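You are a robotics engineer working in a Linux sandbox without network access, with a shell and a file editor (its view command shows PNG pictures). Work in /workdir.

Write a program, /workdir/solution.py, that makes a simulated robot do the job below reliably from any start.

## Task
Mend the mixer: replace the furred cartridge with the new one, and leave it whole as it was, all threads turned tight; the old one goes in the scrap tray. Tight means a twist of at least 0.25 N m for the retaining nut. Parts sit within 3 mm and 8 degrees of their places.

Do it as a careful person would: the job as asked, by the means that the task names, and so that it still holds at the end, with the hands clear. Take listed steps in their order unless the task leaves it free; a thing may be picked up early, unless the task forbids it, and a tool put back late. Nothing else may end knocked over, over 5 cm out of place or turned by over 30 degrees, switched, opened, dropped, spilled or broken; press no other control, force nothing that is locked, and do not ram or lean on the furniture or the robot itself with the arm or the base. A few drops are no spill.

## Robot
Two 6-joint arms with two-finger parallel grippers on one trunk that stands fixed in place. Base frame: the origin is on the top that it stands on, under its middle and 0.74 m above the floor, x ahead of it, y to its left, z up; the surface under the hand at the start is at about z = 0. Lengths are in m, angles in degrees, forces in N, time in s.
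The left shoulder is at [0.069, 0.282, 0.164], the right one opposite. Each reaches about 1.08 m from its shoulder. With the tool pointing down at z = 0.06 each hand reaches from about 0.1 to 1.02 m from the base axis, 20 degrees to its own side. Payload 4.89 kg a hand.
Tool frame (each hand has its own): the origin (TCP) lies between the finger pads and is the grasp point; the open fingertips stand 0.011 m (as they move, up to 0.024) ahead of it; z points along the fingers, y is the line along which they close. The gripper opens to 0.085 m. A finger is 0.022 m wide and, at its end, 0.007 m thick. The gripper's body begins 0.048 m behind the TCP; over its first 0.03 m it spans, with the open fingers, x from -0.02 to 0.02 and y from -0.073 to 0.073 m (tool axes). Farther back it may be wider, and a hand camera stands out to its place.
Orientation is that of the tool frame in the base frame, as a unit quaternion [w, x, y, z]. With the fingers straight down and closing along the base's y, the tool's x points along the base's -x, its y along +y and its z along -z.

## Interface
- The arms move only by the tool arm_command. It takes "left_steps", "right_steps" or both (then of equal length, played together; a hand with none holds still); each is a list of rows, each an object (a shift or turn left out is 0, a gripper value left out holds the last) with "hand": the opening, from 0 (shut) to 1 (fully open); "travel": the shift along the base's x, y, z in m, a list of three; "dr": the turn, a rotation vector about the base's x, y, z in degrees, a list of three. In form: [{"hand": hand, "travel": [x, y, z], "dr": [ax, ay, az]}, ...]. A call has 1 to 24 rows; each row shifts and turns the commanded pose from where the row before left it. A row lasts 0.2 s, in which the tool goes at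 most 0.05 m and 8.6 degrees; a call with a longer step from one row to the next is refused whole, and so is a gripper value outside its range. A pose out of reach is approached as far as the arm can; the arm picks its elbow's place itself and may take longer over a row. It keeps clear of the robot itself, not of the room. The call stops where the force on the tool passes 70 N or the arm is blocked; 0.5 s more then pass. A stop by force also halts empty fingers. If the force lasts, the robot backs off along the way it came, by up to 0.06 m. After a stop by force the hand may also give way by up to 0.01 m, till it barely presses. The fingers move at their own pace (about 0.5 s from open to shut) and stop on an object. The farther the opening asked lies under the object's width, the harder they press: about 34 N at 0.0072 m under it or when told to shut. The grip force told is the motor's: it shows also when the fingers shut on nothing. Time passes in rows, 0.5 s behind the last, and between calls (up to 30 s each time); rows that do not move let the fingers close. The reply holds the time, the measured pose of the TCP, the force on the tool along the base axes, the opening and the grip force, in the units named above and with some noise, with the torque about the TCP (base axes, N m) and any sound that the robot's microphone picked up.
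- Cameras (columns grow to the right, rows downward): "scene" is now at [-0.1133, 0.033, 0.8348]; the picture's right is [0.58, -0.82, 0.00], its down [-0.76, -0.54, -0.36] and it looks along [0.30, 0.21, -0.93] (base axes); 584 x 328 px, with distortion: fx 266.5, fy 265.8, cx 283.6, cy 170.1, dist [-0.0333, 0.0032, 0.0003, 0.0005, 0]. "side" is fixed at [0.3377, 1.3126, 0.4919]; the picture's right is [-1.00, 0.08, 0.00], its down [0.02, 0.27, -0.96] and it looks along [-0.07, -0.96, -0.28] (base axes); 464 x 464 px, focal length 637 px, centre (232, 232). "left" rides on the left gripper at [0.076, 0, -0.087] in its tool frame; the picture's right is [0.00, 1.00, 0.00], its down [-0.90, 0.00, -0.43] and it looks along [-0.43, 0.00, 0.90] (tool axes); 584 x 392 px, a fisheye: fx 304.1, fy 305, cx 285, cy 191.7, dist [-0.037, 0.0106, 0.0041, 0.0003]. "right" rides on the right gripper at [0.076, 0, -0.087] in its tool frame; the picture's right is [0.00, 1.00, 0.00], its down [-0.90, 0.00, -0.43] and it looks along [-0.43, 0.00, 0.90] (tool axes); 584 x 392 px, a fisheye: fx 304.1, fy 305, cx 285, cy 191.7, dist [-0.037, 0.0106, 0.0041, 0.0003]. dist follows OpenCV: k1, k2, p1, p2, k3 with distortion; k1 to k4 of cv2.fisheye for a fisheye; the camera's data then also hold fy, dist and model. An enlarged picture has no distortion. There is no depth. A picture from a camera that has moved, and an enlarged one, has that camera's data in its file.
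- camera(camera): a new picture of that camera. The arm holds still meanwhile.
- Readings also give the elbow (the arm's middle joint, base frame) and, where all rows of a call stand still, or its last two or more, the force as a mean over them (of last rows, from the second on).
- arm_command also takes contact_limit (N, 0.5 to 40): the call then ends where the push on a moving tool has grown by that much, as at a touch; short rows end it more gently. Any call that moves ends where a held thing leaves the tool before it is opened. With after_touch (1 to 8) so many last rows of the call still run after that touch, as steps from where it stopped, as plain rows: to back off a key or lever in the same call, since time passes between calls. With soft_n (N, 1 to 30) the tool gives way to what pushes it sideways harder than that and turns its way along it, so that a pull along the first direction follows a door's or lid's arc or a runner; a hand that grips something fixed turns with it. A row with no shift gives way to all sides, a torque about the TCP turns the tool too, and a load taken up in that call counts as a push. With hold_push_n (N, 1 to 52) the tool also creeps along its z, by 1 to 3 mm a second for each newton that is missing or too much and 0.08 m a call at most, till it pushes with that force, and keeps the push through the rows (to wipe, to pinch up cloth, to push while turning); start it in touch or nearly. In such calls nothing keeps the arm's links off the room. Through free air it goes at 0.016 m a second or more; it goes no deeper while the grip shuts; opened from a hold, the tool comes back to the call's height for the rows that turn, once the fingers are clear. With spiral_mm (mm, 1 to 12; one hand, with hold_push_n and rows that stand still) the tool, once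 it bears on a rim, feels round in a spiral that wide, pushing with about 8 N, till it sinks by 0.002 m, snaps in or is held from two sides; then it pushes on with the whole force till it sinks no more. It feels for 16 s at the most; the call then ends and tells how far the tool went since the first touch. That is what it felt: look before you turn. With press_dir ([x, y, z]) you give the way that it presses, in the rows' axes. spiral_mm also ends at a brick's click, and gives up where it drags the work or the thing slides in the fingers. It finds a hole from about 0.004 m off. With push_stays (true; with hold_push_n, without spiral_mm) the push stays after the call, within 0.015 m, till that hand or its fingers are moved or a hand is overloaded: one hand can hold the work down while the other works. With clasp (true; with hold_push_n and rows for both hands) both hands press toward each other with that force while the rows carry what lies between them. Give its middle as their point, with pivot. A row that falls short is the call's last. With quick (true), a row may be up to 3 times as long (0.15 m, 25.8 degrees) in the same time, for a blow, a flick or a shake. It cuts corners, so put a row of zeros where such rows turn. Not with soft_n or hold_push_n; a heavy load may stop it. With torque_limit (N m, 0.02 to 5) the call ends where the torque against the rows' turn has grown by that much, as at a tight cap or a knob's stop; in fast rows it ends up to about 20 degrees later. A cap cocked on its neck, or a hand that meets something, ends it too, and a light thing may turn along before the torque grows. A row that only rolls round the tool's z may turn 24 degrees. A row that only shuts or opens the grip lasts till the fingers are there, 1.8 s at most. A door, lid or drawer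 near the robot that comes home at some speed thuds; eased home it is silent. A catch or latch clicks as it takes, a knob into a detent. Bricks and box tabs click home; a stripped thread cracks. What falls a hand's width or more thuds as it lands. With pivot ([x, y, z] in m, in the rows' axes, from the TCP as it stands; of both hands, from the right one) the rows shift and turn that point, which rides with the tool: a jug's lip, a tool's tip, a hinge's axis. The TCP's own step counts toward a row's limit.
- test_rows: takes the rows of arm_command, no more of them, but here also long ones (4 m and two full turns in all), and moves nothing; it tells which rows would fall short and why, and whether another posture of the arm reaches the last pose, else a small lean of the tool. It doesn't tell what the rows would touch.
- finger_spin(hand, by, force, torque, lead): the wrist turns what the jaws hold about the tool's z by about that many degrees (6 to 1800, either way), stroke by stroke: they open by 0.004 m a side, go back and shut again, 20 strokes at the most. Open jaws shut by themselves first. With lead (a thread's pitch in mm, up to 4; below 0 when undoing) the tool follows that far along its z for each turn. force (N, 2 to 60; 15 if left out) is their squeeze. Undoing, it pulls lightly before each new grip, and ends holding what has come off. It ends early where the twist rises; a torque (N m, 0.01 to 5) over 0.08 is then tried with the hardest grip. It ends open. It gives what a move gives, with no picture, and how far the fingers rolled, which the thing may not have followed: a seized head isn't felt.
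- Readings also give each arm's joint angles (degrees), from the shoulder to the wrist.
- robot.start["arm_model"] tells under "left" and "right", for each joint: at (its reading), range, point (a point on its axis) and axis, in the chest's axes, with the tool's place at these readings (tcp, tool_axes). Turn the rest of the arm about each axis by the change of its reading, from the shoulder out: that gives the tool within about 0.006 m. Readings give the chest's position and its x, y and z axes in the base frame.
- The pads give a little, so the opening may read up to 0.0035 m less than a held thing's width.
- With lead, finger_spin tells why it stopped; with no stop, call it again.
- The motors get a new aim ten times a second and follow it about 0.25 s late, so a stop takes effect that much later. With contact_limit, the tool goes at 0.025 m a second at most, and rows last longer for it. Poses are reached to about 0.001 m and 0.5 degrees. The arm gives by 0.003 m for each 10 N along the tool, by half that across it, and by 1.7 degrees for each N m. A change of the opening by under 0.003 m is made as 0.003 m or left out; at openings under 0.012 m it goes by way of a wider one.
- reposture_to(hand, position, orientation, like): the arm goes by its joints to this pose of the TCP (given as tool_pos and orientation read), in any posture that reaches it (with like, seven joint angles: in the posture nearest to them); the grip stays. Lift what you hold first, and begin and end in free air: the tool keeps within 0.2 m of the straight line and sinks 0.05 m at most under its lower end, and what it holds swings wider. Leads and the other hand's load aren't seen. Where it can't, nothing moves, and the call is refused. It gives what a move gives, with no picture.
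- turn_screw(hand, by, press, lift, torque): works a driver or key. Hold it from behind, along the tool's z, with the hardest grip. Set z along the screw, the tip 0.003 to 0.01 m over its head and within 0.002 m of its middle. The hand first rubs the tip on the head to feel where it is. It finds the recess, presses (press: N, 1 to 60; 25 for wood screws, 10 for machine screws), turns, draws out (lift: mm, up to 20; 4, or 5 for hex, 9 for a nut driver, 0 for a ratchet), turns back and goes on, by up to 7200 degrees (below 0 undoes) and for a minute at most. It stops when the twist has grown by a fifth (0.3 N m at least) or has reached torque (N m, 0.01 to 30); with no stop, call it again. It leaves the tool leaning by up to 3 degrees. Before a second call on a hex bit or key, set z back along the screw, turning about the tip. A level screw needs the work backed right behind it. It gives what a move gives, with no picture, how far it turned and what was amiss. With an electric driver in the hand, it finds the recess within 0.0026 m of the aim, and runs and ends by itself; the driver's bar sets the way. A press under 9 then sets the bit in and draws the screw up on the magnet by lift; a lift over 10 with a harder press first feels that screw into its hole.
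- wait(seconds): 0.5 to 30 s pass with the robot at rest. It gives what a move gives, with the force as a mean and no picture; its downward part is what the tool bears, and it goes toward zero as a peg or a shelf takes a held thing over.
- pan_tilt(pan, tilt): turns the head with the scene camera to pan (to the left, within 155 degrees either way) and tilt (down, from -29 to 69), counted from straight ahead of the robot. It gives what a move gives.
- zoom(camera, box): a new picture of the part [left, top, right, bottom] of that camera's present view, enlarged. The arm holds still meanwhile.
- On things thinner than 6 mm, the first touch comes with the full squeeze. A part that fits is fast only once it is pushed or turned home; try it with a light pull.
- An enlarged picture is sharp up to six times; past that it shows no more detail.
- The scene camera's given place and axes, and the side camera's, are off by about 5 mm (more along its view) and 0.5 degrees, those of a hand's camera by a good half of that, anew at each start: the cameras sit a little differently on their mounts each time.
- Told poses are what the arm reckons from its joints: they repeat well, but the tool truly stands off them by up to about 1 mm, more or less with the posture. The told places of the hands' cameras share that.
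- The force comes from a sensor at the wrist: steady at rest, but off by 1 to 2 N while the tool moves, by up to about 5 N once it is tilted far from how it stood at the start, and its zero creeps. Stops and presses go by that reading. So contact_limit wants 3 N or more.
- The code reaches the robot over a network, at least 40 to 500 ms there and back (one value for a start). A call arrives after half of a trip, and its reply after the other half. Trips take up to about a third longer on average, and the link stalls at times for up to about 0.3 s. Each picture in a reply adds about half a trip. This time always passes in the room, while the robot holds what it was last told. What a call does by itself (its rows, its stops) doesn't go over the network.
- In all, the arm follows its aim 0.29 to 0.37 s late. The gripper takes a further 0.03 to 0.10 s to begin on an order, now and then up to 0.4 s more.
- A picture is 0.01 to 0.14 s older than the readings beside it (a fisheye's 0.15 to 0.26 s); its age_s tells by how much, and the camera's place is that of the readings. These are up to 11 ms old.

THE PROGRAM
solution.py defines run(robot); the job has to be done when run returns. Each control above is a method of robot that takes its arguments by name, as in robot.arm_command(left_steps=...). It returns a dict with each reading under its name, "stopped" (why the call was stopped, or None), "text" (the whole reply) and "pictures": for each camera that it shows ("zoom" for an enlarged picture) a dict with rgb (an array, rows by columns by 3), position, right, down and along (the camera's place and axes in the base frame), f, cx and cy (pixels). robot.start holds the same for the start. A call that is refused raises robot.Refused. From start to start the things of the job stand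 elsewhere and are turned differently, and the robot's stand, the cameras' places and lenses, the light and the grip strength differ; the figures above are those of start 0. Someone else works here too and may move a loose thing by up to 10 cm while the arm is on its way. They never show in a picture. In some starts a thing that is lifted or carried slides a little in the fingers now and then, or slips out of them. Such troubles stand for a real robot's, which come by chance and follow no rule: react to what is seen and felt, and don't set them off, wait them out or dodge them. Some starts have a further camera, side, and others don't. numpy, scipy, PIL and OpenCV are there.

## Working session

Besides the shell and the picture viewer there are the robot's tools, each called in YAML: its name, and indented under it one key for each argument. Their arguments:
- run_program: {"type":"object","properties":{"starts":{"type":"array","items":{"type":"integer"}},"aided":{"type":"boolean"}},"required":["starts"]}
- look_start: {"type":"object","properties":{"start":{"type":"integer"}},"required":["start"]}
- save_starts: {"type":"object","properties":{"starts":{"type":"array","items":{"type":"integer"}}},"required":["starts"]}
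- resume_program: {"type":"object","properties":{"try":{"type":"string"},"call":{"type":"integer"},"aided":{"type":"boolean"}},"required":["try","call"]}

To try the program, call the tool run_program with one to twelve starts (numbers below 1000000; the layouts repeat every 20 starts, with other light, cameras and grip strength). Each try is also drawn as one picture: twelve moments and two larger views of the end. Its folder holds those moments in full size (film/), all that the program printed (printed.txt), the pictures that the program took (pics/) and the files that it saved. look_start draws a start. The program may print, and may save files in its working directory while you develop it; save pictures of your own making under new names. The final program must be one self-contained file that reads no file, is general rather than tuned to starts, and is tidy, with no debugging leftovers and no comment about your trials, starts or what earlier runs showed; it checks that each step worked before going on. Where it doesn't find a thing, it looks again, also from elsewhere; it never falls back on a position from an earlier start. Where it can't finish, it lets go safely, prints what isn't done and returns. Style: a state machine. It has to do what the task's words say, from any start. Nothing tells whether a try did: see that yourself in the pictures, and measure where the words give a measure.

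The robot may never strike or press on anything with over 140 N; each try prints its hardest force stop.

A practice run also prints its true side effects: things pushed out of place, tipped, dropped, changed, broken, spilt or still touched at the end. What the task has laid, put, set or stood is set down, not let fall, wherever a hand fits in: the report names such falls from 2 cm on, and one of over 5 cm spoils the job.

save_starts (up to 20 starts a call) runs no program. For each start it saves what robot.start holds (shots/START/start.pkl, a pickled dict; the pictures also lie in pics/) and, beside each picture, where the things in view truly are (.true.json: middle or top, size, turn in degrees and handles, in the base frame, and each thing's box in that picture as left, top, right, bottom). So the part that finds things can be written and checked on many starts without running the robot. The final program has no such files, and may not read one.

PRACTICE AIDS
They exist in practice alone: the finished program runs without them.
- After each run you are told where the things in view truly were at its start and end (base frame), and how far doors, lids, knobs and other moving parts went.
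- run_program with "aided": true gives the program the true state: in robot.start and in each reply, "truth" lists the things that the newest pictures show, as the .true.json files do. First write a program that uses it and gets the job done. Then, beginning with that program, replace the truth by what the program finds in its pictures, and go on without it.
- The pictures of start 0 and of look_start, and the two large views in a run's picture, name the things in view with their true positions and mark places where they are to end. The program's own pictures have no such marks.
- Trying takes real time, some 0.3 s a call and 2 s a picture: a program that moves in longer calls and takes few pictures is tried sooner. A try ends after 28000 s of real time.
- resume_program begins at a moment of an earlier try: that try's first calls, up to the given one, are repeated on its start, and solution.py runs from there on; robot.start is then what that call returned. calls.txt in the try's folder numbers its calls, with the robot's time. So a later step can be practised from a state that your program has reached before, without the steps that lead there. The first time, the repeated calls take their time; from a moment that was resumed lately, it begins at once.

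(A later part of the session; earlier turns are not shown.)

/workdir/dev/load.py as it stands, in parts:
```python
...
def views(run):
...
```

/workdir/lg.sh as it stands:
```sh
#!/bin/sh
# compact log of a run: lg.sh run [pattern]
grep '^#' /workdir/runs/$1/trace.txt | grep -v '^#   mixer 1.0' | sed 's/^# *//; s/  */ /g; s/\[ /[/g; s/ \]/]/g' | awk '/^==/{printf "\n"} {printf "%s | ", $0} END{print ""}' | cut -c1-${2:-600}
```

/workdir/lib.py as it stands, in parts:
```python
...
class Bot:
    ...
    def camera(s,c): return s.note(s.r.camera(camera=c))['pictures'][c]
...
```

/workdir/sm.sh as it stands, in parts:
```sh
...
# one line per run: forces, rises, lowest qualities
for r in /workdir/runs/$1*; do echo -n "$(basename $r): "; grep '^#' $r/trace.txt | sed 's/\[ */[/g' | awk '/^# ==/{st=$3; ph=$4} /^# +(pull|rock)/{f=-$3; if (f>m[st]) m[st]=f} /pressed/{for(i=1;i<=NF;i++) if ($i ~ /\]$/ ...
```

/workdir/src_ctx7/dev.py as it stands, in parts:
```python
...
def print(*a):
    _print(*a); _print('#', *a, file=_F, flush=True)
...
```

```bash
cd /workdir && ls dev; cat dev/load.py dev/sub.py dev/inject.py; ./lg.sh 052_start114 700; cat runs/051_start114/pics/303_zoom.json
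```

```text
fallback_032.py
fallback_049.py
geo0.py
geo1.py
geo2.py
geo3.py
geo4.py
geo5.py
hc.py
inject.py
load.py
lost.py
lv.py
names.py
neg.py
rest.py
sub.py
surv.py
t.py
t2.py
t3.py
vis.py
import pickle,os,sys,glob,time
from PIL import Image
for f in ('a_geom','b_shapes','c_vision','d_arm','e_bench'): exec(open(f'/workdir/src/{f}.py').read())
def LOG(*a): print(*a)
np.set_printoptions(precision=3,suppress=True,linewidth=170)
def views(run):
    run=glob.glob(f'/workdir/runs/{run}*')[0]
    L=pickle.load(open(run+'/views.pkl','rb'));out=[]
    files=sorted(f for f in glob.glob(run+'/pics/*_zoom.png'))
    import json
    J=[json.load(open(f[:-3]+'json')) for f in files]
    k=0
    for m in L:
        for j in range(k,len(files)):
            d=J[j]
            if abs(d.get('f',d.get('focal_px',0))-m['f'])<.06: break
        else: continue
        k=j+1
        v=View(dict(rgb=np.array(Image.open(files[j]).convert('RGB')),f=m['f'],cx=m['cx'],cy=m['cy']),m['cam'].copy());v.meta=m;v.file=files[j];v.tag=m.get('tag') or ''
        r=m['reading'];side=m.get('side','right')
        if r and v.tag!='survey' and 'scene' not in v.tag:
            w,x,y,z=r[side+'_orientation'];v.tool=m.get('tool',frame(r[side+'_tool_pos'],rotation=Rotation.from_quat([x,y,z,w]).as_matrix()))
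            half=r[side+'_gripper_width']/2
            fingers = [block(-0.0125, 0.0125, y, y + 0.012, -0.03, 0.026) for y in (half + 0.0003, -half - 0.0123)]
            links = [block(-0.022, 0.022, y, y + 0.04, -0.08, -0.005) for y in (half + 0.0003, -half - 0.0403)]
            v.blinds=placed(fingers+links,v.tool)
        v.truth={t['name']:t for t in m['truth'] or []}
        out.append(v)
    return out
def tagged(V,t): return [v for v in V if v.tag==t][0]
def draw(v,shape,pose,reach=.0006,z=2):
    im=cv2.resize(np.array(Image.open(v.file).convert('RGB')),None,fx=z,fy=z,interpolation=cv2.INTER_CUBIC)
    E=shape.visible(v,pose)
    if len(E):
        px,_,_=drawn(v,pose,E);q,n,w=match(v,pose,E,reach)
        for a,b,c in zip(px,q,w):
            ok=c>0 and norm(a-b)<max(.7,.00035*v.scale(pose[:3,3]))
            cv2.circle(im,tuple(int(t) for t in (a+.5)*z),2,(0,255,0) if ok else (255,0,255),-1)
    return im
def sheet(ims,out,cols=3,size=520):
    ims=[cv2.resize(i,(size,int(size*i.shape[0]/i.shape[1])),interpolation=cv2.INTER_AREA) for i in ims]
    W=np.zeros((size*((len(ims)+cols-1)//cols),size*cols,3),np.uint8)
    for k,i in enumerate(ims): W[k//cols*size:k//cols*size+i.shape[0],k%cols*size:k%cols*size+size]=i[:size]
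    Image.fromarray(W).save('/workdir/v/'+out)
A,B,C,D,E,F,V=[f'/workdir/src/{x}.py' for x in ('a_geom','b_shapes','c_vision','d_arm','e_bench','f_job','dev')]
def sub(f,a,b):
    s=open(f).read(); assert s.count(a)==1,(f,a,s.count(a)); open(f,'w').write(s.replace(a,b))
_JOB = []
def INJECT(r, k):
    job = _JOB[0]; arm = job.right; rows = k.get('right_steps')
    key = arm.load and job.steps and (arm.load.name, job.steps[0][1])
    if rows and key in _PLAN and len(k) == 1 and arm.load not in job.bench.mounted and sum(norm(x.get('travel', [0])) for x in rows) > 0.09:
        j = int(_PLAN.pop(key) * (len(rows) - 1))
        rows = rows[:j] + [dict(rows[j], hand=arm.share(arm.opening + 0.01))] + rows[j + 1:j + 2]
        out = dict(r.arm_command(right_steps=rows)); out['stopped'] = 'INJECTED: the held thing left the tool'
        LOG('  inject', out['right_tool_pos'])
        return out
    return r.arm_command(**k)
def run(robot):
    global _PLAN
    rng = np.random.default_rng(int(robot.start['pictures']['scene']['rgb'][::7, ::7].sum()) + _SEED)
    _PLAN = {(p.name, 'off' if p is OLD else 'on' if p is NEW else str(rng.choice(['off', 'on']))): rng.uniform() for p in _WHICH()}
    _JOB.append(Job(robot)); _JOB[0].run()

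== lever off 0.0 call 0 | 
== lever off 0.0 call 4 | survey [0.77 0.73 0.95 0.87] [0.2658 0.0772] -163 | 
== lever off 11.5 call 8 | cal 0.97 [-0.5 1.3 -3.8] [-0.32 0.19 0.11] [0.2661 0.0704 -0.] -163.4 | 
== lever off 24.3 call 17 | survey [0.77 0.73 0.94 0.87] [0.2662 0.0704] -163 | 
== lever off 26.3 call 21 | seated 0.95 [-0.27 0.15 0.09] [-0.1 0.1 1.4] | pull -4.6 0.0 [None] | pull -9.8 0.0 [None] | pull -12.2 0.0 [None] | pull -14.3 0.0 [None] | pull -16.9 0.0 [None] | pull -2.1 7.6 ['pop'] | held 0.98 [-0.08 0.02 0.57] [0.3 -0.2 0.3] | laid [0.522 0.02 0.] [-0.2 -0.3 -0.] 180 | 
== lever off 60.5 call 42 | 
== dome off 60.5 call 42 | seated 0.95 [-0.03 0.02 0.04] [-0.1 -0.5 0.] | pull -6.1 0.0 ['pop'] | pull -13.2 0.1 ['pop'] | pull -0.5 5.0 ['pop'] | held 0.91 [0.68 -0.05 -0.07] [0.2 0.1 0.] | laid [0.456 0.132 0.] [0.6 0.9 0.3] -180 | 
== dome off 87.9 call 60 | 
== nut off 87.9 call 60 | seated 0.87 [-0.1 -0.08 -0.21] [-0.2 -0.1 -0.] | held 0.92 [-0.35 -0.09 -0.23] [-0.3 0.3 0.] | laid [0.584 0.132 0.] [-0.2 -0. 0.1] -180 | 
== nut off 152.0 call 95 | 
== ring off 152.0 call 95 | seated 0.85 [-0.13 0.01 -0.09] [0. 0. 0.] | held 0.97 [-1.79 -0.12 2.96] [-0.2 0.6 0.] | laid [0.376 -0.012 0.] [-0. 0.3 2.] 180 | 
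== ring off 174.5 call 110 | 
== old cartridge off 174.5 call 110 | scrap 0.97 [0.348 -0.14] [0.36 -0.144] | seated 0.86 [-0.12 -0.13 0.38] [0. 0. 0.3] | Trouble: the old cartridge has slipped from the fingers | 
== old cartridge off 190.6 call 121 | changes [[0.588, 0.132], [0.46, 0.136], [0.364, 0.088], [0.376, -0.012], [0.496, 0.0], [0.436, 0.008], [0.436, 0.104], [0.496, 0.116], [0.552, 0.112], [0.496, 0.04]] lost at [0.2668 0.0698] | lost [0.266 0.07] 0.099 0.72 [266. 70. 133.] lean 0 yaw 0 | 
== old cartridge off 200.5 call 131 | scrap 0.97 [0.348 -0.14] [0.348 -0.14] | seated 0.88 [0.05 -0.33 0.] [0. 0.1 0.1] | held 0.85 [-0.07 -0.12 -0.54] [-0.1 0.2 0.2] | held 0.84 [-1.35 -0.09 -4.65] [0.2 -3.6 -0.9] | laid [0.348 -0.14 0.004] [0.1 0.1 -3.8] -179 | 
== old cartridge off 249.2 call 154 | 
== new cartridge on 249.2 call 154 | loose 0.82 [272.3 291.4 4.] 169.0 | lug 0.91 [272.6 291.3 4.] 165.8 | held 0.84 [0.1 -0.04 -0.09] [0. 0.4 0.3] | seat [0.3 0.7 0.2] 0.6 | seated 0.9 [-0.24 -0.39 0.76] [0.1 0. -0.7] | 
== ring on 276.8 call 175 | loose 1.0 [376.5 -12. -0.] 179.9 | held 0.97 [-0.28 -0.1 4.59] [-0.2 -0. -0.] | seat [0.3 0.1 3.3] 1.4 | seat [0.4 0.4 3.5] 1.5 | seat [0.3 -0.2 3.5] 1.0 | seat [0.2 -0.2 3.3] 1.7 | Trouble: the ring does not go on | 
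== ring on 311.2 call 196 | held 0.96 [-0.1 0. -0.16] [-0.1 0.2 0.] | Trouble: something lies where the ring was to go | 
== ring on 316.8 call 200 | held 0.94 [-0.01 0.01 -0.02] [0. -0. 0.] | laid [0.376 -0.012 0.] [0.4 -0.5 3.7] 180 | 
== ring on 325.6 call 207 | loose 1.0 [376.5 -11.4 -0.] 179.6 | held 0.97 [-0.23 -0.1 0.1] [0.1 0.1 -0.] | seat [-0.1 -0.1 -0.2] 0.9 | seated 0.94 [0.4 -0.12 -0.11] [-0. -0.2 0.] | 
== nut on 347.2 call 225 | loose 0.91 [583.7 131.7 0.] -179.9 | held 0.93 [0.41 -0.01 0.15] [0.3 -0.2 0.] | seat [-0.2 -0. 4.4] 0.2 | seated 0.94 [-0.05 0.06 4.24] [-0. -0.3 0.] | screwed 802 False 0.01 0.4 | screwed 514 False -0.02 1.8 | screwed 226 False 0.05 3.6 | screwed 6 True -0.29 0.4 | tight 0.54 [0.35, 0.49, 0.51, 0.83] | seated 0.92 [-0.01 0.04 -0.28] [0.2 -0.4 0.] | 
== dome on 427.1 call 274 | loose 0.9 [456.8 133.1 0.] -179.9 | held 0.96 [0.46 -0.04 -0.35] [0.2 0.4 -0.] | seat [0.3 0.4 1.7] 1.6 | seated 0.84 [0.3 -0.12 1.61] [0.4 -0.9 -0.] | touch 1.4 1.4 | pressed ['snap'] 20.6 0.2 [-3.2 -3.6] | seated 0.9 [0.06 0.09 0.12] [0.1 -0.4 -0.] | 
== lever on 464.9 call 302 | loose 0.79 [522. 19.7 0.] -179.4 | mixer 0.89 [-0.14 -0.06 -0.08] -0.02 | held 0.99 [-0.38 0.02 -0.28] [0.3 0.8 -0.9] | seat [-0.1 0.5 1.5] 1.2 | seated 0.95 [-0.15 -0.3 1.25] [-0. 0.2 1.2] | touch 2.0 0.6 | pressed ['snap'] 39.8 0.7 [-1.7 -3.8] | seated 0.92 [-0.2 0.11 -0.06] [-0.1 0. 1.1] | 
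== old cartridge end 504.7 call 332 | scrap 0.9 [0.348 -0.14] [0.348 -0.14] | finish 0.88 [345.7 -140.1 4.4] | The mixer is mended. | end 509.7 | 
{"position": [0.4438, -0.0919, 0.1755], "right": [-0.0045, 1.0, -0.0018], "down": [0.9028, 0.0049, 0.43], "along": [0.43, 0.0003, -0.9028], "f": 810.4, "cx": 298.1, "cy": 327.3, "age_s": 0.161}
```

```bash
cd /workdir && cat > solution.py <<'E'
def run(robot):
    print(robot.start["text"][:1500]); print(sorted(robot.start))
    r = robot.arm_command(right_steps=[{"travel":[0,0,-0.005]}]*9, contact_limit=8)
    print(r["text"])
    for c in ("scene","side","right"):
        try: robot.camera(camera=c)
        except Exception as e: print(e)
E
```

```text
(no output)
```

resume_program:
  try: "runs/051_start114"
  call: 265
  aided: true

```text
start 114: the program ran to its end; ended at 495 s after 4 calls; force stops 0; side effects: none; picture: runs/053_start114/film.png
truly, at the start (base frame, m): guest room mixer middle [0.243, 0.064, 0.064], turned -73.0 degrees; new cartridge middle [0.27, 0.292, 0.038], turned -104.0 degrees; dome cover middle [0.266, 0.071, 0.131], turned -73.0 degrees; tap lever middle [0.233, 0.061, 0.167], turned -73.0 degrees; scrap top [0.347, -0.141, 0.004], turned -111.0 degrees; plant bay light switch middle [0.46, -0.455, 0.344], turned to 18.0 degrees (shut 0.0, open 18.0); mixer leaflet middle [0.52, 0.464, 0.133], turned -92.0 degrees; scrap tray middle [0.347, -0.141, 0.015], turned -111.0 degrees
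truly, at the end (base frame, m): guest room mixer middle [0.243, 0.064, 0.064], turned -73.0 degrees; new cartridge middle [0.265, 0.07, 0.133], turned -73.0 degrees; thrust ring middle [0.265, 0.071, 0.133], turned -73.0 degrees; retaining nut middle [0.52, -0.092, 0.011], turned 180.0 degrees; dome cover middle [0.496, 0.132, 0.016], turned -99.0 degrees; tap lever middle [0.487, 0.021, 0.016], turned -90.0 degrees; furred cartridge middle [0.346, -0.139, 0.038], turned -90.0 degrees; scrap top [0.347, -0.141, 0.004], turned -111.0 degrees; scrap tray middle [0.347, -0.141, 0.015], turned -111.0 degrees; fire extinguisher middle [0.599, -0.291, -0.03], turned 180.0 degrees; tape carton middle [0.26, -0.36, 0.021], turned -79.0 degrees
truly, parts that move: plant bay light switch turns from 0 (shut) to 18 (open) degrees: 18 at the start, 18 to 18 on the way, 18 at the end
time: 491.1
left_tool_pos: [-0.3225, 0.7419, 0.4504]
left_orientation: [0.001, 0.977, -0.215, 0.003]
left_force: [0.3, -0.1, 0.2]
left_moment: [0.04, 0.05, 0.0]
left_gripper_width: 0.0632
left_gripper_force: 0.0
left_joint angles: [-155.5, 0.6, 0.0, 74.0, 74.4, 90.0, -0.2]
left_elbow: [0.0591, 0.4278, 0.5889]
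right_tool_pos: [0.5204, -0.093, 0.0689]
right_orientation: [0.001, -0.003, 1.0, -0.001]
right_force: [0.4, 0.1, -0.2]
right_moment: [-0.03, 0.04, 0.01]
right_gripper_width: 0.0629
right_gripper_force: 0.1
right_joint angles: [21.7, 20.4, 0.0, 109.5, 129.9, 90.1, 21.4]
right_elbow: [0.1948, -0.3592, 0.5621]
right joints allow a turn about the tool's z of: [150.0, -190.0]
chest position: [0.0001, -0.0, 0.1639]
chest axes: [[1.0, 0.0, 0.0], [0.0, 1.0, 0.0], [0.0, 0.0, 1.0]]
head pan, tilt: [-0.1, 62.0]
['arm_model', 'chest axes', 'chest position', 'head pan, tilt', 'left_elbow', 'left_force', 'left_gripper_force', 'left_gripper_width', 'left_joint angles', 'left_moment', 'left_orientation', 'left_tool_pos', 'pictures', "right joints allow a turn about the tool's z of", 'right_elbow', 'right_force', 'right_gripper_force', 'right_gripper_width', 'right_joint angles', 'right_moment', 'right_orientation', 'right_tool_pos', 'stopped', 'text', 'time', 'truth']
time: 494.6
left_tool_pos: [-0.3225, 0.7419, 0.4504]
left_orientation: [0.0, 0.977, -0.215, 0.002]
left_force: [0.1, 0.1, 0.5]
left_moment: [-0.01, 0.01, 0.01]
left_gripper_width: 0.0632
left_gripper_force: 0.0
left_joint angles: [-155.5, 0.6, 0.0, 74.0, 74.4, 90.0, -0.2]
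left_elbow: [0.0591, 0.4278, 0.5889]
right_tool_pos: [0.5193, -0.085, 0.0456]
right_orientation: [0.01, -0.004, 1.0, 0.002]
right_force: [0.3, -1.2, -0.2]
right_moment: [0.15, 0.03, -0.01]
right_gripper_width: 0.0629
right_gripper_force: 0.0
right_joint angles: [22.6, 22.7, 0.0, 110.9, 134.7, 90.3, 22.2]
right_elbow: [0.2088, -0.3498, 0.5559]
right joints allow a turn about the tool's z of: [150.0, -190.0]
the right forearm leant on something, up to 78 N
chest position: [0.0001, -0.0, 0.1639]
chest axes: [[1.0, 0.0, 0.0], [0.0, 1.0, 0.0], [0.0, 0.0, 1.0]]
head pan, tilt: [-0.1, 62.0]
hardest press of base, trunk or arm so far: 76 N
stops so far: 1
stopped in row 9 (right hand): the arm was blocked (forearm on something outside); the commanded pose is now the measured one
```

```bash
cd /workdir && ls runs/053_start114/pics | tail; python3 - <<'E'
from PIL import Image
import glob
fs=sorted(glob.glob('runs/053_start114/pics/*.png'))[-3:]
ims=[Image.open(f).convert('RGB') for f in fs]; print(fs)
ims=[i.resize((int(i.width*700/i.height*0.9),630)) for i in ims]
im=Image.new('RGB',(1800,1260))
im.paste(ims[0],(0,0)); im.paste(ims[1],(1130,0)); im.paste(ims[2],(0,630))
im.save('/tmp/m.png')
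E
python3 - <<'E'
import json,glob,pickle
for s in sorted(glob.glob('/workdir/shots/*'),key=lambda x:int(x.split('/')[-1])):
    seen={}
    for f in glob.glob(s+'/pics/*.true.json'):
        d=json.load(open(f))
        for t in (d if isinstance(d,list) else d.get('things',[])):
            seen[t['name']]=t
    print(s.split('/')[-1], {k:(v.get('centre'),v.get('size')) for k,v in seen.items() if 'exting' in k or 'switch' in k})
E
```

```text
310_scene.json
310_scene.png
311_side.json
311_side.png
312_right.json
312_right.png
['runs/053_start114/pics/310_scene.png', 'runs/053_start114/pics/311_side.png', 'runs/053_start114/pics/312_right.png']
0 {'plant bay light switch': ([0.46, -0.455, 0.344], None)}
1 {'plant bay light switch': ([0.41, -0.555, 0.344], None)}
2 {'plant bay light switch': ([0.46, -0.455, 0.344], None)}
3 {'plant bay light switch': ([0.46, -0.455, 0.344], None)}
4 {'plant bay light switch': ([0.46, -0.455, 0.344], None)}
5 {'plant bay light switch': ([0.46, -0.455, 0.344], None)}
6 {'plant bay light switch': ([0.46, -0.505, 0.344], None)}
7 {'plant bay light switch': ([0.46, -0.455, 0.344], None)}
8 {}
9 {'plant bay light switch': ([0.46, -0.455, 0.344], None)}
10 {'plant bay light switch': ([0.41, -0.505, 0.344], None)}
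11 {'plant bay light switch': ([0.46, -0.455, 0.344], None)}
12 {'plant bay light switch': ([0.46, -0.455, 0.344], None)}
13 {'plant bay light switch': ([0.46, -0.455, 0.344], None)}
14 {'plant bay light switch': ([0.46, -0.455, 0.344], None)}
15 {'plant bay light switch': ([0.41, -0.555, 0.344], None)}
16 {'plant bay light switch': ([0.46, -0.455, 0.344], None)}
17 {'plant bay light switch': ([0.46, -0.505, 0.344], None)}
18 {}
19 {}
```

View /tmp/m.png

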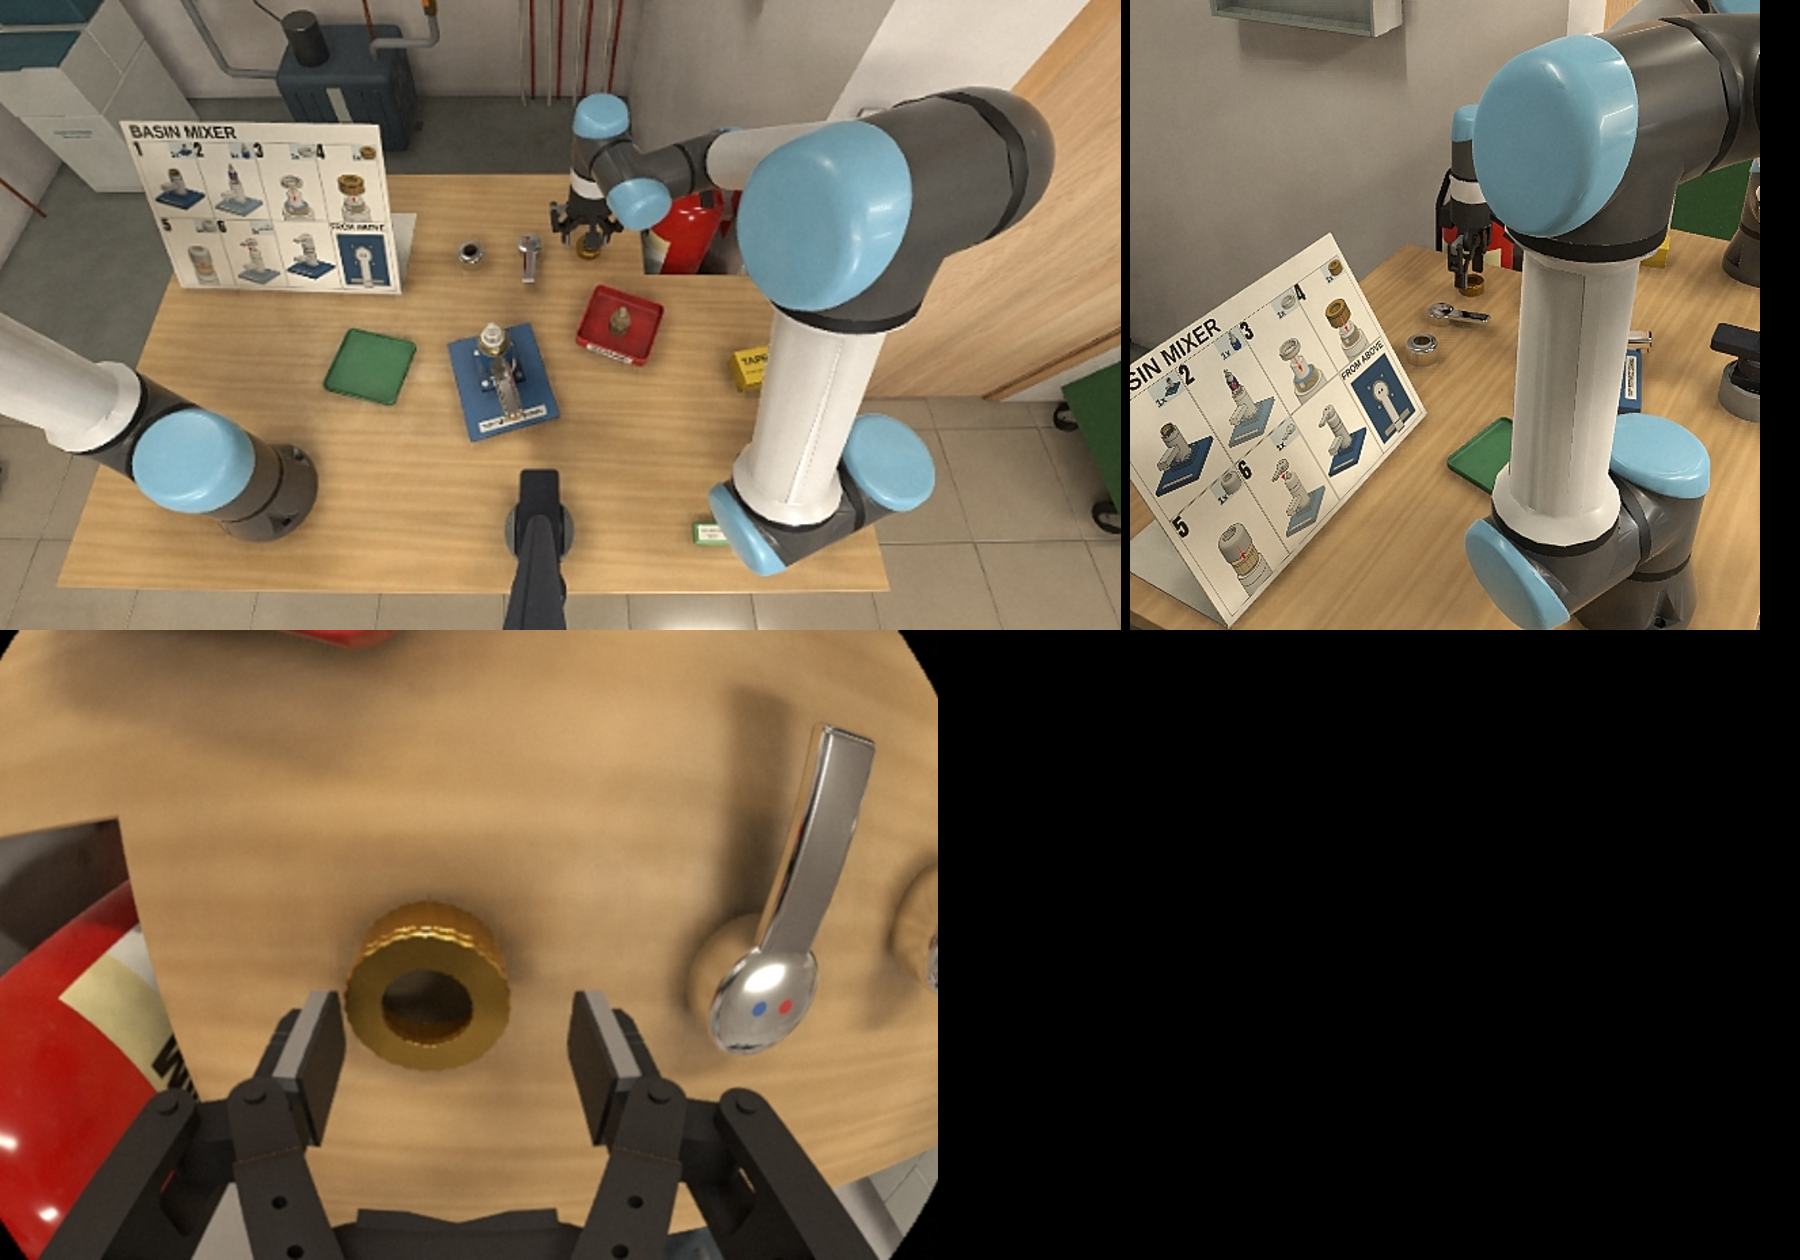

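```bash
cd /workdir && grep -l "leant\|blocked" runs/*/trace.txt | wc -l; ls runs/*/trace.txt | wc -l; grep -H -B1 "leant" runs/*/trace.txt | sed 's/runs\///; s/\/trace.txt//' | cut -c1-260 | head -80; echo; grep -h ">>" runs/0[3-5]*/trace.txt | sed -E 's/[-0-9.]+/N/g' | sort | uniq -c | sort -rn | head -40
```

```text
5
81
033_start18-        STOP stopped in row 10 (left hand): the force on the tool changed by as much as was asked; the commanded pose now lies on the row's line, as far along as the tool got
033_start18:        >> the left forearm leant on something, up to 12 N
--
035_start52-        STOP stopped in row 16 (right hand): the arm was blocked; the commanded pose is now the measured one
035_start52:        >> the right forearm leant on something, up to 53 N
--
035_start52-  93 arm_com r n=1 d=[0 0 0] r=[0 0 0] [63.7]  -> t=149.5 p=[0.5055, -0.0897, 0.025] j6=22.3 F=[-0.1, -0.1, -0.1] M=[0.01, -0.01, -0.01] w=0.0637 g=0.1
035_start52:        >> the right forearm leant on something, up to 23 N
--
035_start52-  94 arm_com r n=1 d=[ 0.2 -0.2 45. ] r=[ 0.  0. -0.]   -> t=150.4 p=[0.5058, -0.0905, 0.0696] j6=22.3 F=[0.3, -0.2, -0.2] M=[0.03, 0.05, -0.01] w=0.0637 g=0.0
035_start52:        >> the right forearm leant on something, up to 19 N
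--
035_start52- 172 arm_com r n=1 d=[0 0 0] r=[0 0 0] [37.0]  -> t=265.9 p=[0.5059, -0.0898, 0.0247] j6=22.7 F=[-0.1, -0.3, 0.4] M=[0.03, 0.0, -0.01] w=0.0477 g=35.7
035_start52:        >> the right forearm leant on something, up to 4 N
--
046_start12-        STOP stopped in row 14 (right hand): the arm was blocked (forearm on something outside); the commanded pose is now the measured one
046_start12:        >> the right forearm leant on something, up to 56 N
--
046_start12- 100 arm_com r n=1 d=[0 0 0] r=[0 0 0] [63.4]  -> t=185.4 p=[0.5059, -0.0906, 0.0244] j6=22.3 F=[0.2, -0.7, 0.7] M=[0.1, 0.02, 0.02] w=0.0636 g=0.0
046_start12:        >> the right forearm leant on something, up to 17 N
--
046_start12- 101 arm_com r n=1 d=[ 0.1  0.  45. ] r=[-0.  0. -0.]   -> t=186.5 p=[0.5056, -0.0908, 0.0687] j6=22.3 F=[-0.3, 0.2, 0.4] M=[-0.01, -0.04, -0.01] w=0.0636 g=0.0
046_start12:        >> the right forearm leant on something, up to 16 N
--
046_start12- 517 arm_com r n=10 d=[ -0.2   0.1 -45.2] r=[-0.1 -0.2  0.2]  contact_limit=8 -> t=1275.0 p=[0.5059, -0.0909, 0.0248] j6=22.0 F=[0.9, 0.1, 2.5] M=[0.0, 0.14, 0.02] w=0.0629 g=0.0
046_start12:        >> the right forearm leant on something, up to 10 N
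--
046_start12- 518 arm_com r n=1 d=[0 0 0] r=[0 0 0] [37.0]  -> t=1276.3 p=[0.5045, -0.0906, 0.0235] j6=22.2 F=[0.8, -0.3, 1.8] M=[0.03, 0.13, 0.02] w=0.0474 g=45.1
046_start12:        >> the right forearm leant on something, up to 9 N
--
046_start12- 538 arm_com r n=10 d=[ -0.    0.2 -45.3] r=[ 0.  -0.  -0.1]  contact_limit=8 -> t=1320.3 p=[0.5056, -0.091, 0.025] j6=-157.7 F=[1.0, 0.2, 1.7] M=[-0.02, 0.15, 0.04] w=0.0633 g=0.0
046_start12:        >> the right forearm leant on something, up to 10 N
--
046_start12- 539 arm_com r n=1 d=[0 0 0] r=[0 0 0] [37.0]  -> t=1321.6 p=[0.5055, -0.0913, 0.0251] j6=-157.3 F=[0.6, 0.3, 6.2] M=[0.03, 0.11, 0.05] w=0.0474 g=43.0
046_start12:        >> the right forearm leant on something, up to 15 N
--
048_start12-        STOP stopped in row 16 (right hand): the force on the tool changed by as much as was asked; the commanded pose now lies on the row's line, as far along as the tool got
048_start12:        >> the right forearm leant on something, up to 50 N
--
048_start12- 138 arm_com r n=1 d=[0 0 0] r=[0 0 0] [63.7]  -> t=290.9 p=[0.5032, -0.0919, 0.024] j6=22.1 F=[0.3, 0.1, 1.2] M=[0.0, 0.04, 0.02] w=0.0636 g=0.0
048_start12:        >> the right forearm leant on something, up to 14 N
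--
048_start12- 139 arm_com r n=1 d=[-0.1 -0.3 45. ] r=[ 0.  0. -0.]   -> t=292.1 p=[0.5036, -0.092, 0.069] j6=22.5 F=[0.3, 0.1, 0.3] M=[0.0, 0.04, 0.01] w=0.0636 g=0.0
048_start12:        >> the right forearm leant on something, up to 7 N
--
052_start114-        STOP stopped in row 5 (right hand): the arm was blocked (forearm on something outside); the commanded pose is now the measured one
052_start114:        >> the right forearm leant on something, up to 56 N
--
052_start114- 202 arm_com r n=8 d=[-146.2   77.8   16.9] r=[-0.2  0.9  0.4]   -> t=319.3 p=[0.3748, -0.0125, 0.0501] j6=37.1 F=[0.6, -0.4, 0.2] M=[0.04, 0.07, 0.03] w=0.0331 g=28.9
052_start114:        >> the right forearm leant on something, up to 14 N

   1886         >> every row is in reach
    979         >> hardest press of base, trunk or arm so far: N N
    751         >> stops so far: N
    197         >> right hand would fall short: row N (row N: the arm would meet the robot's body; short by N m and N degrees; no clear posture reaches the last pose from here; it does with the tool turned by [N
     99         >> heard: pop
     81         >> heard: snap
     50         >> right hand would fall short: row N, N, N (row N: the arm would meet the other arm; short by N m and N degrees; no clear posture reaches the last pose from here)
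     43         >> heard: thud
     33         >> right hand would fall short: row N, N (row N: the arm would meet the other arm; short by N m and N degrees; no clear posture reaches the last pose from here)
     31         >> right hand would fall short: row N, N (row N: the arm would meet the other arm; short by N m and N degrees; no clear posture reaches the last pose from here; it does with the tool turned by [N
     28         >> right hand would fall short: row N (row N: the arm would meet the other arm; short by N m and N degrees; no clear posture reaches the last pose from here; it does with the tool turned by [N, 
     16         >> the right forearm leant on something, up to N N
     15         >> right hand would fall short: row N, N, N (row N: the arm would meet the other arm; short by N m and N degrees; no clear posture reaches the last pose from here; it does with the tool turned by 
     11         >> right hand would fall short: row N (row N: the arm would meet the other arm; short by N m and N degrees; no clear posture reaches the last pose from here; it does with the tool turned by [N, N
      7         >> right hand would fall short: row N (row N: the arm would meet the robot's body; short by N m and N degrees; no clear posture reaches the last pose from here; it does with the tool turned by [N,
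      7         >> right hand would fall short: row N (row N: the arm would meet the other arm; short by N m and N degrees; no clear posture reaches the last pose from here)
      7         >> right hand out of reach, approached as far as the arm can: row N (row N: the arm would meet the other arm; short by N m and N degrees)
      6         >> right hand would fall short: row N, N, N (row N: the arm would meet the other arm; short by N m and N degrees; no clear posture reaches the last pose from here; it does with the tool turned by [
      6         >> right hand would fall short: row N (row N: the arm would meet the robot's body; short by N m and N degrees; no clear posture reaches the last pose from here)
      4         >> right hand would fall short: row N, N, N, N, N (row N: the arm would meet the other arm; short by N m and N degrees; another posture of the arm reaches the last pose)
      4         >> right hand would fall short: row N, N, N, N (row N: the arm would meet the other arm; short by N m and N degrees; another posture of the arm reaches the last pose)
      4         >> right hand would fall short: row N, N (row N: the arm would meet the robot's body; short by N m and N degrees; no clear posture reaches the last pose from here; it does with the tool turned by [
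      3         >> right hand would fall short: row N, N, N, N, N, N (row N: the arm would meet the other arm; short by N m and N degrees; another posture of the arm reaches the last pose)
      3         >> right hand would fall short: row N, N, N, N (row N: the arm would meet the robot's body; short by N m and N degrees; another posture of the arm reaches the last pose)
      3         >> right hand would fall short: row N, N, N (row N: the arm would meet the robot's body; short by N m and N degrees; no clear posture reaches the last pose from here; it does with the tool turned 
      2         >> right hand would fall short: row N, N, N, N (row N: the arm would meet the other arm; short by N m and N degrees; no clear posture reaches the last pose from here)
      2         >> right hand would fall short: row N, N (row N: the arm would meet the robot's body; short by N m and N degrees; no clear posture reaches the last pose from here; it does with the tool turned by 
      2         >> right hand would fall short: row N, N (row N: the arm would meet the robot's body; short by N m and N degrees; no clear posture reaches the last pose from here)
      2         >> right hand would fall short: row N (row N: the arm would meet the robot's body; short by N m and N degrees; another posture of the arm reaches the last pose)
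      1         >> the left forearm leant on something, up to N N
      1         >> stopped in row N (right hand): the held thing left the tool; the commanded pose is now the measured one
      1         >> right hand would fall short: row N, N, N, N, N, N (row N: the arm would meet the other arm; short by N m and N degrees; no clear posture reaches the last pose from here; it does with the tool t
      1         >> right hand would fall short: row N, N, N, N, N (row N: the arm would meet the other arm; short by N m and N degrees; no clear posture reaches the last pose from here; it does with the tool turne
      1         >> right hand would fall short: row N (row N: the arm would meet the other arm; short by N m and N degrees; another posture of the arm reaches the last pose)
      1         >> right hand out of reach, approached as far as the arm can: row N (row N: joint N at its end (N is at the shoulder); short by N m and N degrees)
```

```bash
cd /workdir && grep -h -i "exting" runs/*/trace.txt | sed 's/^ *//' | sort | uniq -c | sort -rn | head; python3 - <<'E'
import pickle,glob
for r in sorted(glob.glob('/workdir/runs/05[23]*/views.pkl')):
    for m in pickle.load(open(r,'rb')):
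        for t in m.get('truth') or []:
            if 'exting' in t['name']: print(t); raise SystemExit
E
python3 - <<'E'
import pickle
s=pickle.load(open('/workdir/shots/14/start.pkl','rb'))
print(s['arm_model']['right'])
E
```

```text
     28 true fire extinguisher [0.599, -0.291, -0.03] yaw 180.0 tilt 0
      8 true fire extinguisher [0.549, -0.391, -0.03] yaw 180.0 tilt 0
      3 true fire extinguisher [0.599, -0.341, -0.03] yaw 180.0 tilt 0
      3 true fire extinguisher [0.549, -0.341, -0.03] yaw 180.0 tilt 0
      2 true fire extinguisher [0.599, -0.291, -0.03] yaw -180.0 tilt 0
      2 # {'stopped': None, 'text': 'every row is in reach', 'every row is in reach': '', 'truth': [{'name': 'guest room mixer', 'centre': [0.233, 0.007, 0.064], 'size': [0.15, 0.188, 0.127], 'yaw': -94.0, 'tilt': 0, 'foot_top_z': [0.0, 0.127]}, {'name': 'new cartridge', 'centre': [0.205, 0.232, 0.038], 'size': [0.035, 0.037, 0.068], 'yaw': -98.0, 'tilt': 0, 'foot_top_z': [0.004, 0.072]}, {'name': 'thrust ring', 'centre': [0.36, -0.143, 0.004], 'size': [0.033, 0.033, 0.008], 'yaw': -90.0, 'tilt': 0, 'foot_top_z': [0.0, 0.008]}, {'name': 'retaining nut', 'centre': [0.513, -0.008, 0.011], 'size': [0.047, 0.047, 0.022], 'yaw': 152.0, 'tilt': 0, 'foot_top_z': [0.0, 0.022]}, {'name': 'dome cover', 'centre': [0.424, 0.012, 0.016], 'size': [0.052, 0.052, 0.032], 'yaw': -90.0, 'tilt': 0, 'foot_top_z': [0.0, 0.033]}, {'name': 'tap lever', 'centre': [0.412, -0.06, 0.016], 'size': [0.048, 0.116, 0.032], 'yaw': -90.0, 'tilt': 0, 'foot_top_z': [0.0, 0.032]}, {'name': 'furred cartridge', 'centre': [0.285, -0.311, 0.178], 'size': [0.035, 0.037, 0.068], 'yaw': -90.0, 'tilt': 1, 'foot_top_z': [0.144, 0.212]}, {'name': 'scrap', 'top': [0.25, -0.311, 0.004], 'size': [0.124, 0.114], 'yaw': -85.0}, {'name': 'scrap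 tray', 'centre': [0.25, -0.311, 0.015], 'size': [0.13, 0.12, 0.03], 'yaw': -85.0, 'tilt': 0, 'foot_top_z': [0.0, 0.03]}, {'name': 'tape carton', 'centre': [0.21, -0.46, 0.021], 'size': [0.06, 0.058, 0.042], 'yaw': -79.0, 'tilt': 0, 'foot_top_z': [0.0, 0.042]}, {'name': 'plant bay light switch', 'centre': [0.41, -0.555, 0.344], 'handles': [[0.406, -0.555, 0.346]], 'moves': 'turns', 'axis': [0.0, 1.0, 0.0], 'pivot': [0.416, -0.555, 0.343], 'now': 18.0, 'shut_open': [0.0, 18.0]}, {'name': 'shampoo miniature', 'centre': [-0.05, -0.36, 0.009], 'size': [0.064, 0.032, 0.017], 'yaw': -91.0, 'tilt': 0, 'foot_top_z': [0.0, 0.017]}, {'name': 'fire extinguisher', 'centre': [0.549, -0.391, -0.03], 'size': [0.198, 0.166, 0.507], 'yaw': 180.0, 'tilt': 0, 'foot_top_z': [-0.284, 0.223], 'handles': [[0.495, -0.383, 0.151]]}], 'pictures': {}}
      1 true fire extinguisher [0.6, -0.291, -0.03] yaw -180.0 tilt 0
      1 # {'stopped': None, 'text': 'right hand would fall short: row 17 (row 17: joint 3 at its end (1 is at the shoulder); short by 0.008 m and 1.0 degrees; another posture of the arm reaches the last pose)', 'right hand would fall short': 'row 17 (row 17: joint 3 at its end (1 is at the shoulder); short by 0.008 m and 1.0 degrees; another posture of the arm reaches the last pose)', 'truth': [{'name': 'guest room mixer', 'centre': [0.233, 0.007, 0.064], 'size': [0.15, 0.188, 0.127], 'yaw': -94.0, 'tilt': 0, 'foot_top_z': [0.0, 0.127]}, {'name': 'new cartridge', 'centre': [0.205, 0.232, 0.038], 'size': [0.035, 0.037, 0.068], 'yaw': -98.0, 'tilt': 0, 'foot_top_z': [0.004, 0.072]}, {'name': 'thrust ring', 'centre': [0.36, -0.143, 0.004], 'size': [0.033, 0.033, 0.008], 'yaw': -90.0, 'tilt': 0, 'foot_top_z': [0.0, 0.008]}, {'name': 'retaining nut', 'centre': [0.513, -0.008, 0.011], 'size':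 [0.047, 0.047, 0.022], 'yaw': 152.0, 'tilt': 0, 'foot_top_z': [0.0, 0.022]}, {'name': 'dome cover', 'centre': [0.424, 0.012, 0.016], 'size': [0.052, 0.052, 0.032], 'yaw': -90.0, 'tilt': 0, 'foot_top_z': [0.0, 0.033]}, {'name': 'tap lever', 'centre': [0.412, -0.06, 0.016], 'size': [0.048, 0.116, 0.032], 'yaw': -90.0, 'tilt': 0, 'foot_top_z': [0.0, 0.032]}, {'name': 'furred cartridge', 'centre': [0.285, -0.311, 0.178], 'size': [0.035, 0.037, 0.068], 'yaw': -90.0, 'tilt': 1, 'foot_top_z': [0.144, 0.212]}, {'name': 'scrap', 'top': [0.25, -0.311, 0.004], 'size': [0.124, 0.114], 'yaw': -85.0}, {'name': 'scrap tray', 'centre': [0.25, -0.311, 0.015], 'size': [0.13, 0.12, 0.03], 'yaw': -85.0, 'tilt': 0, 'foot_top_z': [0.0, 0.03]}, {'name': 'tape carton', 'centre': [0.21, -0.46, 0.021], 'size': [0.06, 0.058, 0.042], 'yaw': -79.0, 'tilt': 0, 'foot_top_z': [0.0, 0.042]}, {'name': 'plant bay light switch', 'centre': [0.41, -0.555, 0.344], 'handles': [[0.406, -0.555, 0.346]], 'moves': 'turns', 'axis': [0.0, 1.0, 0.0], 'pivot': [0.416, -0.555, 0.343], 'now': 18.0, 'shut_open': [0.0, 18.0]}, {'name': 'shampoo miniature', 'centre': [-0.05, -0.36, 0.009], 'size': [0.064, 0.032, 0.017], 'yaw': -91.0, 'tilt': 0, 'foot_top_z': [0.0, 0.017]}, {'name': 'fire extinguisher', 'centre': [0.549, -0.391, -0.03], 'size': [0.198, 0.166, 0.507], 'yaw': 180.0, 'tilt': 0, 'foot_top_z': [-0.284, 0.223], 'handles': [[0.495, -0.383, 0.151]]}], 'pictures': {}}
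      1 # {'stopped': None, 'text': "right hand would fall short: row 1 (row 1: the arm would meet the robot's body; short by 0.096 m and 0.0 degrees; no clear posture reaches the last pose from here; it does with the tool turned by [-21.0, 21.0, 0.0] degrees about the base axes)", 'right hand would fall short': "row 1 (row 1: the arm would meet the robot's body; short by 0.096 m and 0.0 degrees; no clear posture reaches the last pose from here; it does with the tool turned by [-21.0, 21.0, 0.0] degrees about the base axes)", 'truth': [{'name': 'guest room mixer', 'centre': [0.233, 0.007, 0.064], 'size': [0.15, 0.188, 0.127], 'yaw': -94.0, 'tilt': 0, 'foot_top_z': [0.0, 0.127]}, {'name': 'new cartridge', 'centre': [0.205, 0.232, 0.038], 'size': [0.035, 0.037, 0.068], 'yaw': -98.0, 'tilt': 0, 'foot_top_z': [0.004, 0.072]}, {'name': 'thrust ring', 'centre': [0.36, -0.143, 0.004], 'size': [0.033, 0.033, 0.008], 'yaw': -90.0, 'tilt': 0, 'foot_top_z': [0.0, 0.008]}, {'name': 'retaining nut', 'centre': [0.513, -0.008, 0.011], 'size': [0.047, 0.047, 0.022], 'yaw': 152.0, 'tilt': 0, 'foot_top_z': [0.0, 0.022]}, {'name': 'dome cover', 'centre': [0.424, 0.012, 0.016], 'size': [0.052, 0.052, 0.032], 'yaw': -90.0, 'tilt': 0, 'foot_top_z': [0.0, 0.033]}, {'name': 'tap lever', 'centre': [0.412, -0.06, 0.016], 'size': [0.048, 0.116, 0.032], 'yaw': -90.0, 'tilt': 0, 'foot_top_z': [0.0, 0.032]}, {'name': 'furred cartridge', 'centre': [0.285, -0.311, 0.178], 'size': [0.035, 0.037, 0.068], 'yaw': -90.0, 'tilt': 1, 'foot_top_z': [0.144, 0.212]}, {'name': 'scrap', 'top': [0.25, -0.311, 0.004], 'size': [0.124, 0.114], 'yaw': -85.0}, {'name': 'scrap tray', 'centre': [0.25, -0.311, 0.015], 'size': [0.13, 0.12, 0.03], 'yaw': -85.0, 'tilt': 0, 'foot_top_z': [0.0, 0.03]}, {'name': 'tape carton', 'centre':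 [0.21, -0.46, 0.021], 'size': [0.06, 0.058, 0.042], 'yaw': -79.0, 'tilt': 0, 'foot_top_z': [0.0, 0.042]}, {'name': 'plant bay light switch', 'centre': [0.41, -0.555, 0.344], 'handles': [[0.406, -0.555, 0.346]], 'moves': 'turns', 'axis': [0.0, 1.0, 0.0], 'pivot': [0.416, -0.555, 0.343], 'now': 18.0, 'shut_open': [0.0, 18.0]}, {'name': 'shampoo miniature', 'centre': [-0.05, -0.36, 0.009], 'size': [0.064, 0.032, 0.017], 'yaw': -91.0, 'tilt': 0, 'foot_top_z': [0.0, 0.017]}, {'name': 'fire extinguisher', 'centre': [0.549, -0.391, -0.03], 'size': [0.198, 0.166, 0.507], 'yaw': 180.0, 'tilt': 0, 'foot_top_z': [-0.284, 0.223], 'handles': [[0.495, -0.383, 0.151]]}], 'pictures': {}}
{'name': 'fire extinguisher', 'centre': [0.599, -0.291, -0.03], 'size': [0.198, 0.166, 0.507], 'yaw': 180.0, 'tilt': 0, 'foot_top_z': [-0.284, 0.223], 'handles': [[0.545, -0.283, 0.151]]}
{'at': [17.44, -4.95, 0.0, 84.39, 79.56, 90.0, 17.46], 'range': [[-170.0, 170.0], [-95.0, 112.0], [0.0, 0.0], [2.0, 164.0], [-66.0, 273.0], [-170.0, 170.0], [-175.0, 175.0]], 'point': [[0.06, -0.42, 0.0], [0.0187, -0.2883, 0.0], [0.0187, -0.2883, 0.0], [0.0229, -0.4243, 0.4234], [0.3905, -0.3089, 0.4953], [0.3525, -0.1877, 0.4953], [0.4481, -0.1577, 0.3956]], 'axis': [[0.0, 0.0, 1.0], [-0.2996, 0.9541, 0.0], [0.0, 0.0, 0.0], [-0.2996, 0.9541, 0.0], [0.2996, -0.9541, 0.0], [-0.9541, -0.2996, -0.0022], [0.0021, 0.0007, -1.0]], 'slides': [False, False, False, False, False, False, False], 'tcp': [0.4484, -0.1576, 0.2535], 'tool_axes': [[-1.0, 0.0004, -0.0021], [0.0004, 1.0, 0.0007], [0.0021, 0.0007, -1.0]]}
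```

```bash
cd /workdir && grep -h "STOP" runs/*/trace.txt | sed -E 's/[-0-9.]+/N/g' | sort | uniq -c | sort -rn | cut -c1-200; grep -B3 -A6 "blocked" runs/052_start114/trace.txt | cut -c1-230; cat dev/surv.py | head -40; for s in $(seq 0 19); do ls -d runs/0[34]*_start* | awk -F_start -v s=$s '$2%20==s' | while read r; do [ -f $r/views.pkl ] && echo $r; done | tail -1; done | tr '\n' ' '
```

```text
    693         STOP stopped in row N (right hand): the force on the tool changed by as much as was asked; the commanded pose now lies on the row's line, as far along as the tool got
     71         STOP INJECTED: the held thing left the tool
     47         STOP stopped in row N (right hand): the torque grew by the amount asked; the commanded pose is now the measured one
     31         STOP stopped in row N (right hand): the held thing left the tool; the commanded pose is now the measured one
     14         STOP stopped in row N (left hand): the force on the tool changed by as much as was asked; the commanded pose now lies on the row's line, as far along as the tool got
      2         STOP stopped in row N (right hand): the arm was blocked (forearm on something outside); the commanded pose is now the measured one
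      1         STOP stopped in row N (right hand): the force on the tool passed its limit at N N (the readings are from after the stop); the commanded pose is now the measured one
      1         STOP stopped in row N (right hand): the arm was blocked; the commanded pose is now the measured one
        true thrust ring [0.519, -0.091, 0.035] yaw -90.0 tilt 0
#   held 0.96 [-0.1   0.   -0.16] [-0.1  0.2  0. ]
 200 arm_com r n=5 d=[ -0.   -0.2 -23.1] r=[-0.1  0.3 -0.1]  contact_limit=4 -> t=316.8 p=[0.5219, -0.0898, 0.0342] j6=22.3 F=[0.1, -0.6, -0.6] M=[0.07, -0.01, 0.01] w=0.0331 g=29.0
        STOP stopped in row 5 (right hand): the arm was blocked (forearm on something outside); the commanded pose is now the measured one
        >> the right forearm leant on something, up to 56 N
        >> hardest press of base, trunk or arm so far: 45 N
        >> stops so far: 1
        true thrust ring [0.522, -0.089, 0.018] yaw -90.0 tilt 1
# Trouble: something lies where the ring was to go
# == ring on 316.8 call 200
import pickle,time,json,glob,sys
from vis import *
sys.path.insert(0,'..');import lib
CELL=0.004
class Map:
    """The table from above, as a picture shows it at one height."""
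    def __init__(self, view, z, x=(0.04,0.76), y=(-0.46,0.62)):
        self.xy=np.stack(np.meshgrid(np.arange(*x,CELL),np.arange(*y,CELL),indexing='ij'),-1)
        uv=view.pixels(np.dstack([self.xy,np.full(self.xy.shape[:2],z)]))
        self.seen=view.shows(uv,1)
        self.rgb=view.colours(uv)
        light=np.log(self.rgb+8)
        hue=light[...,[0,2]]-light[...,[1]]
        warm=self.seen&(hue[...,0]>0.05)&(hue[...,0]<0.5)&(hue[...,1]<-0.15)
        self.ref=np.median(hue[warm],axis=0)
        u,v=np.moveaxis(hue-self.ref,-1,0)
        self.wood=(np.abs(u)<0.13)&(v>-0.3)&(v<0.14)&self.seen
        self.blue=(v-u>0.6)&(v>0.35)
        self.red=(u>0.4)&(v>0.05)
        self.green=(u<-0.3)&(v<0.4)
    def rectangle(self,mask,length,width):
        n=int(np.hypot(length,width)/2/CELL)+5
        grid=np.stack(np.meshgrid(*[np.arange(-n,n+1)*CELL]*2,indexing='ij'),-1)
        best=(-1,)
        m=(mask*self.seen).astype(np.float32)
        for yaw in range(0,180,4):
            local=np.abs(grid@frame(yaw=yaw)[:2,:2])
            out=np.max(local-(length/2,width/2),-1)
            inner,rim=out<0,(out>0.002)&(out<0.016)
            score=cv2.filter2D(m,-1,(inner/inner.sum()-rim/rim.sum()).astype(np.float32),borderType=cv2.BORDER_CONSTANT)
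            at=np.unravel_index(np.argmax(score),score.shape)
            if score[at]>best[0]: best=(score[at],frame([*self.xy[at],0],yaw))
        return best
if __name__=='__main__':
  ims=[]
  for n in range(20):
    s=pickle.load(open(f'../shots/{n}/start.pkl','rb'));p=s['pictures']['scene']
    v=View(p);v.pixels=lambda P,p=p:lib.project(p,P.reshape(-1,3)).reshape(P.shape[:-1]+(2,))
    t=time.time();m=Map(v,0.012)
    T={}
runs/034_start40 runs/048_start1 runs/034_start42 runs/039_start63 runs/039_start64 runs/035_start45 runs/037_start46 runs/045_start7 runs/046_start9 runs/038_start50 runs/035_start51 runs/048_start12 runs/039_start73 runs/039_start74 runs/045_start15 runs/035_start56 runs/034_start37 runs/033_start18 runs/045_start19 
```

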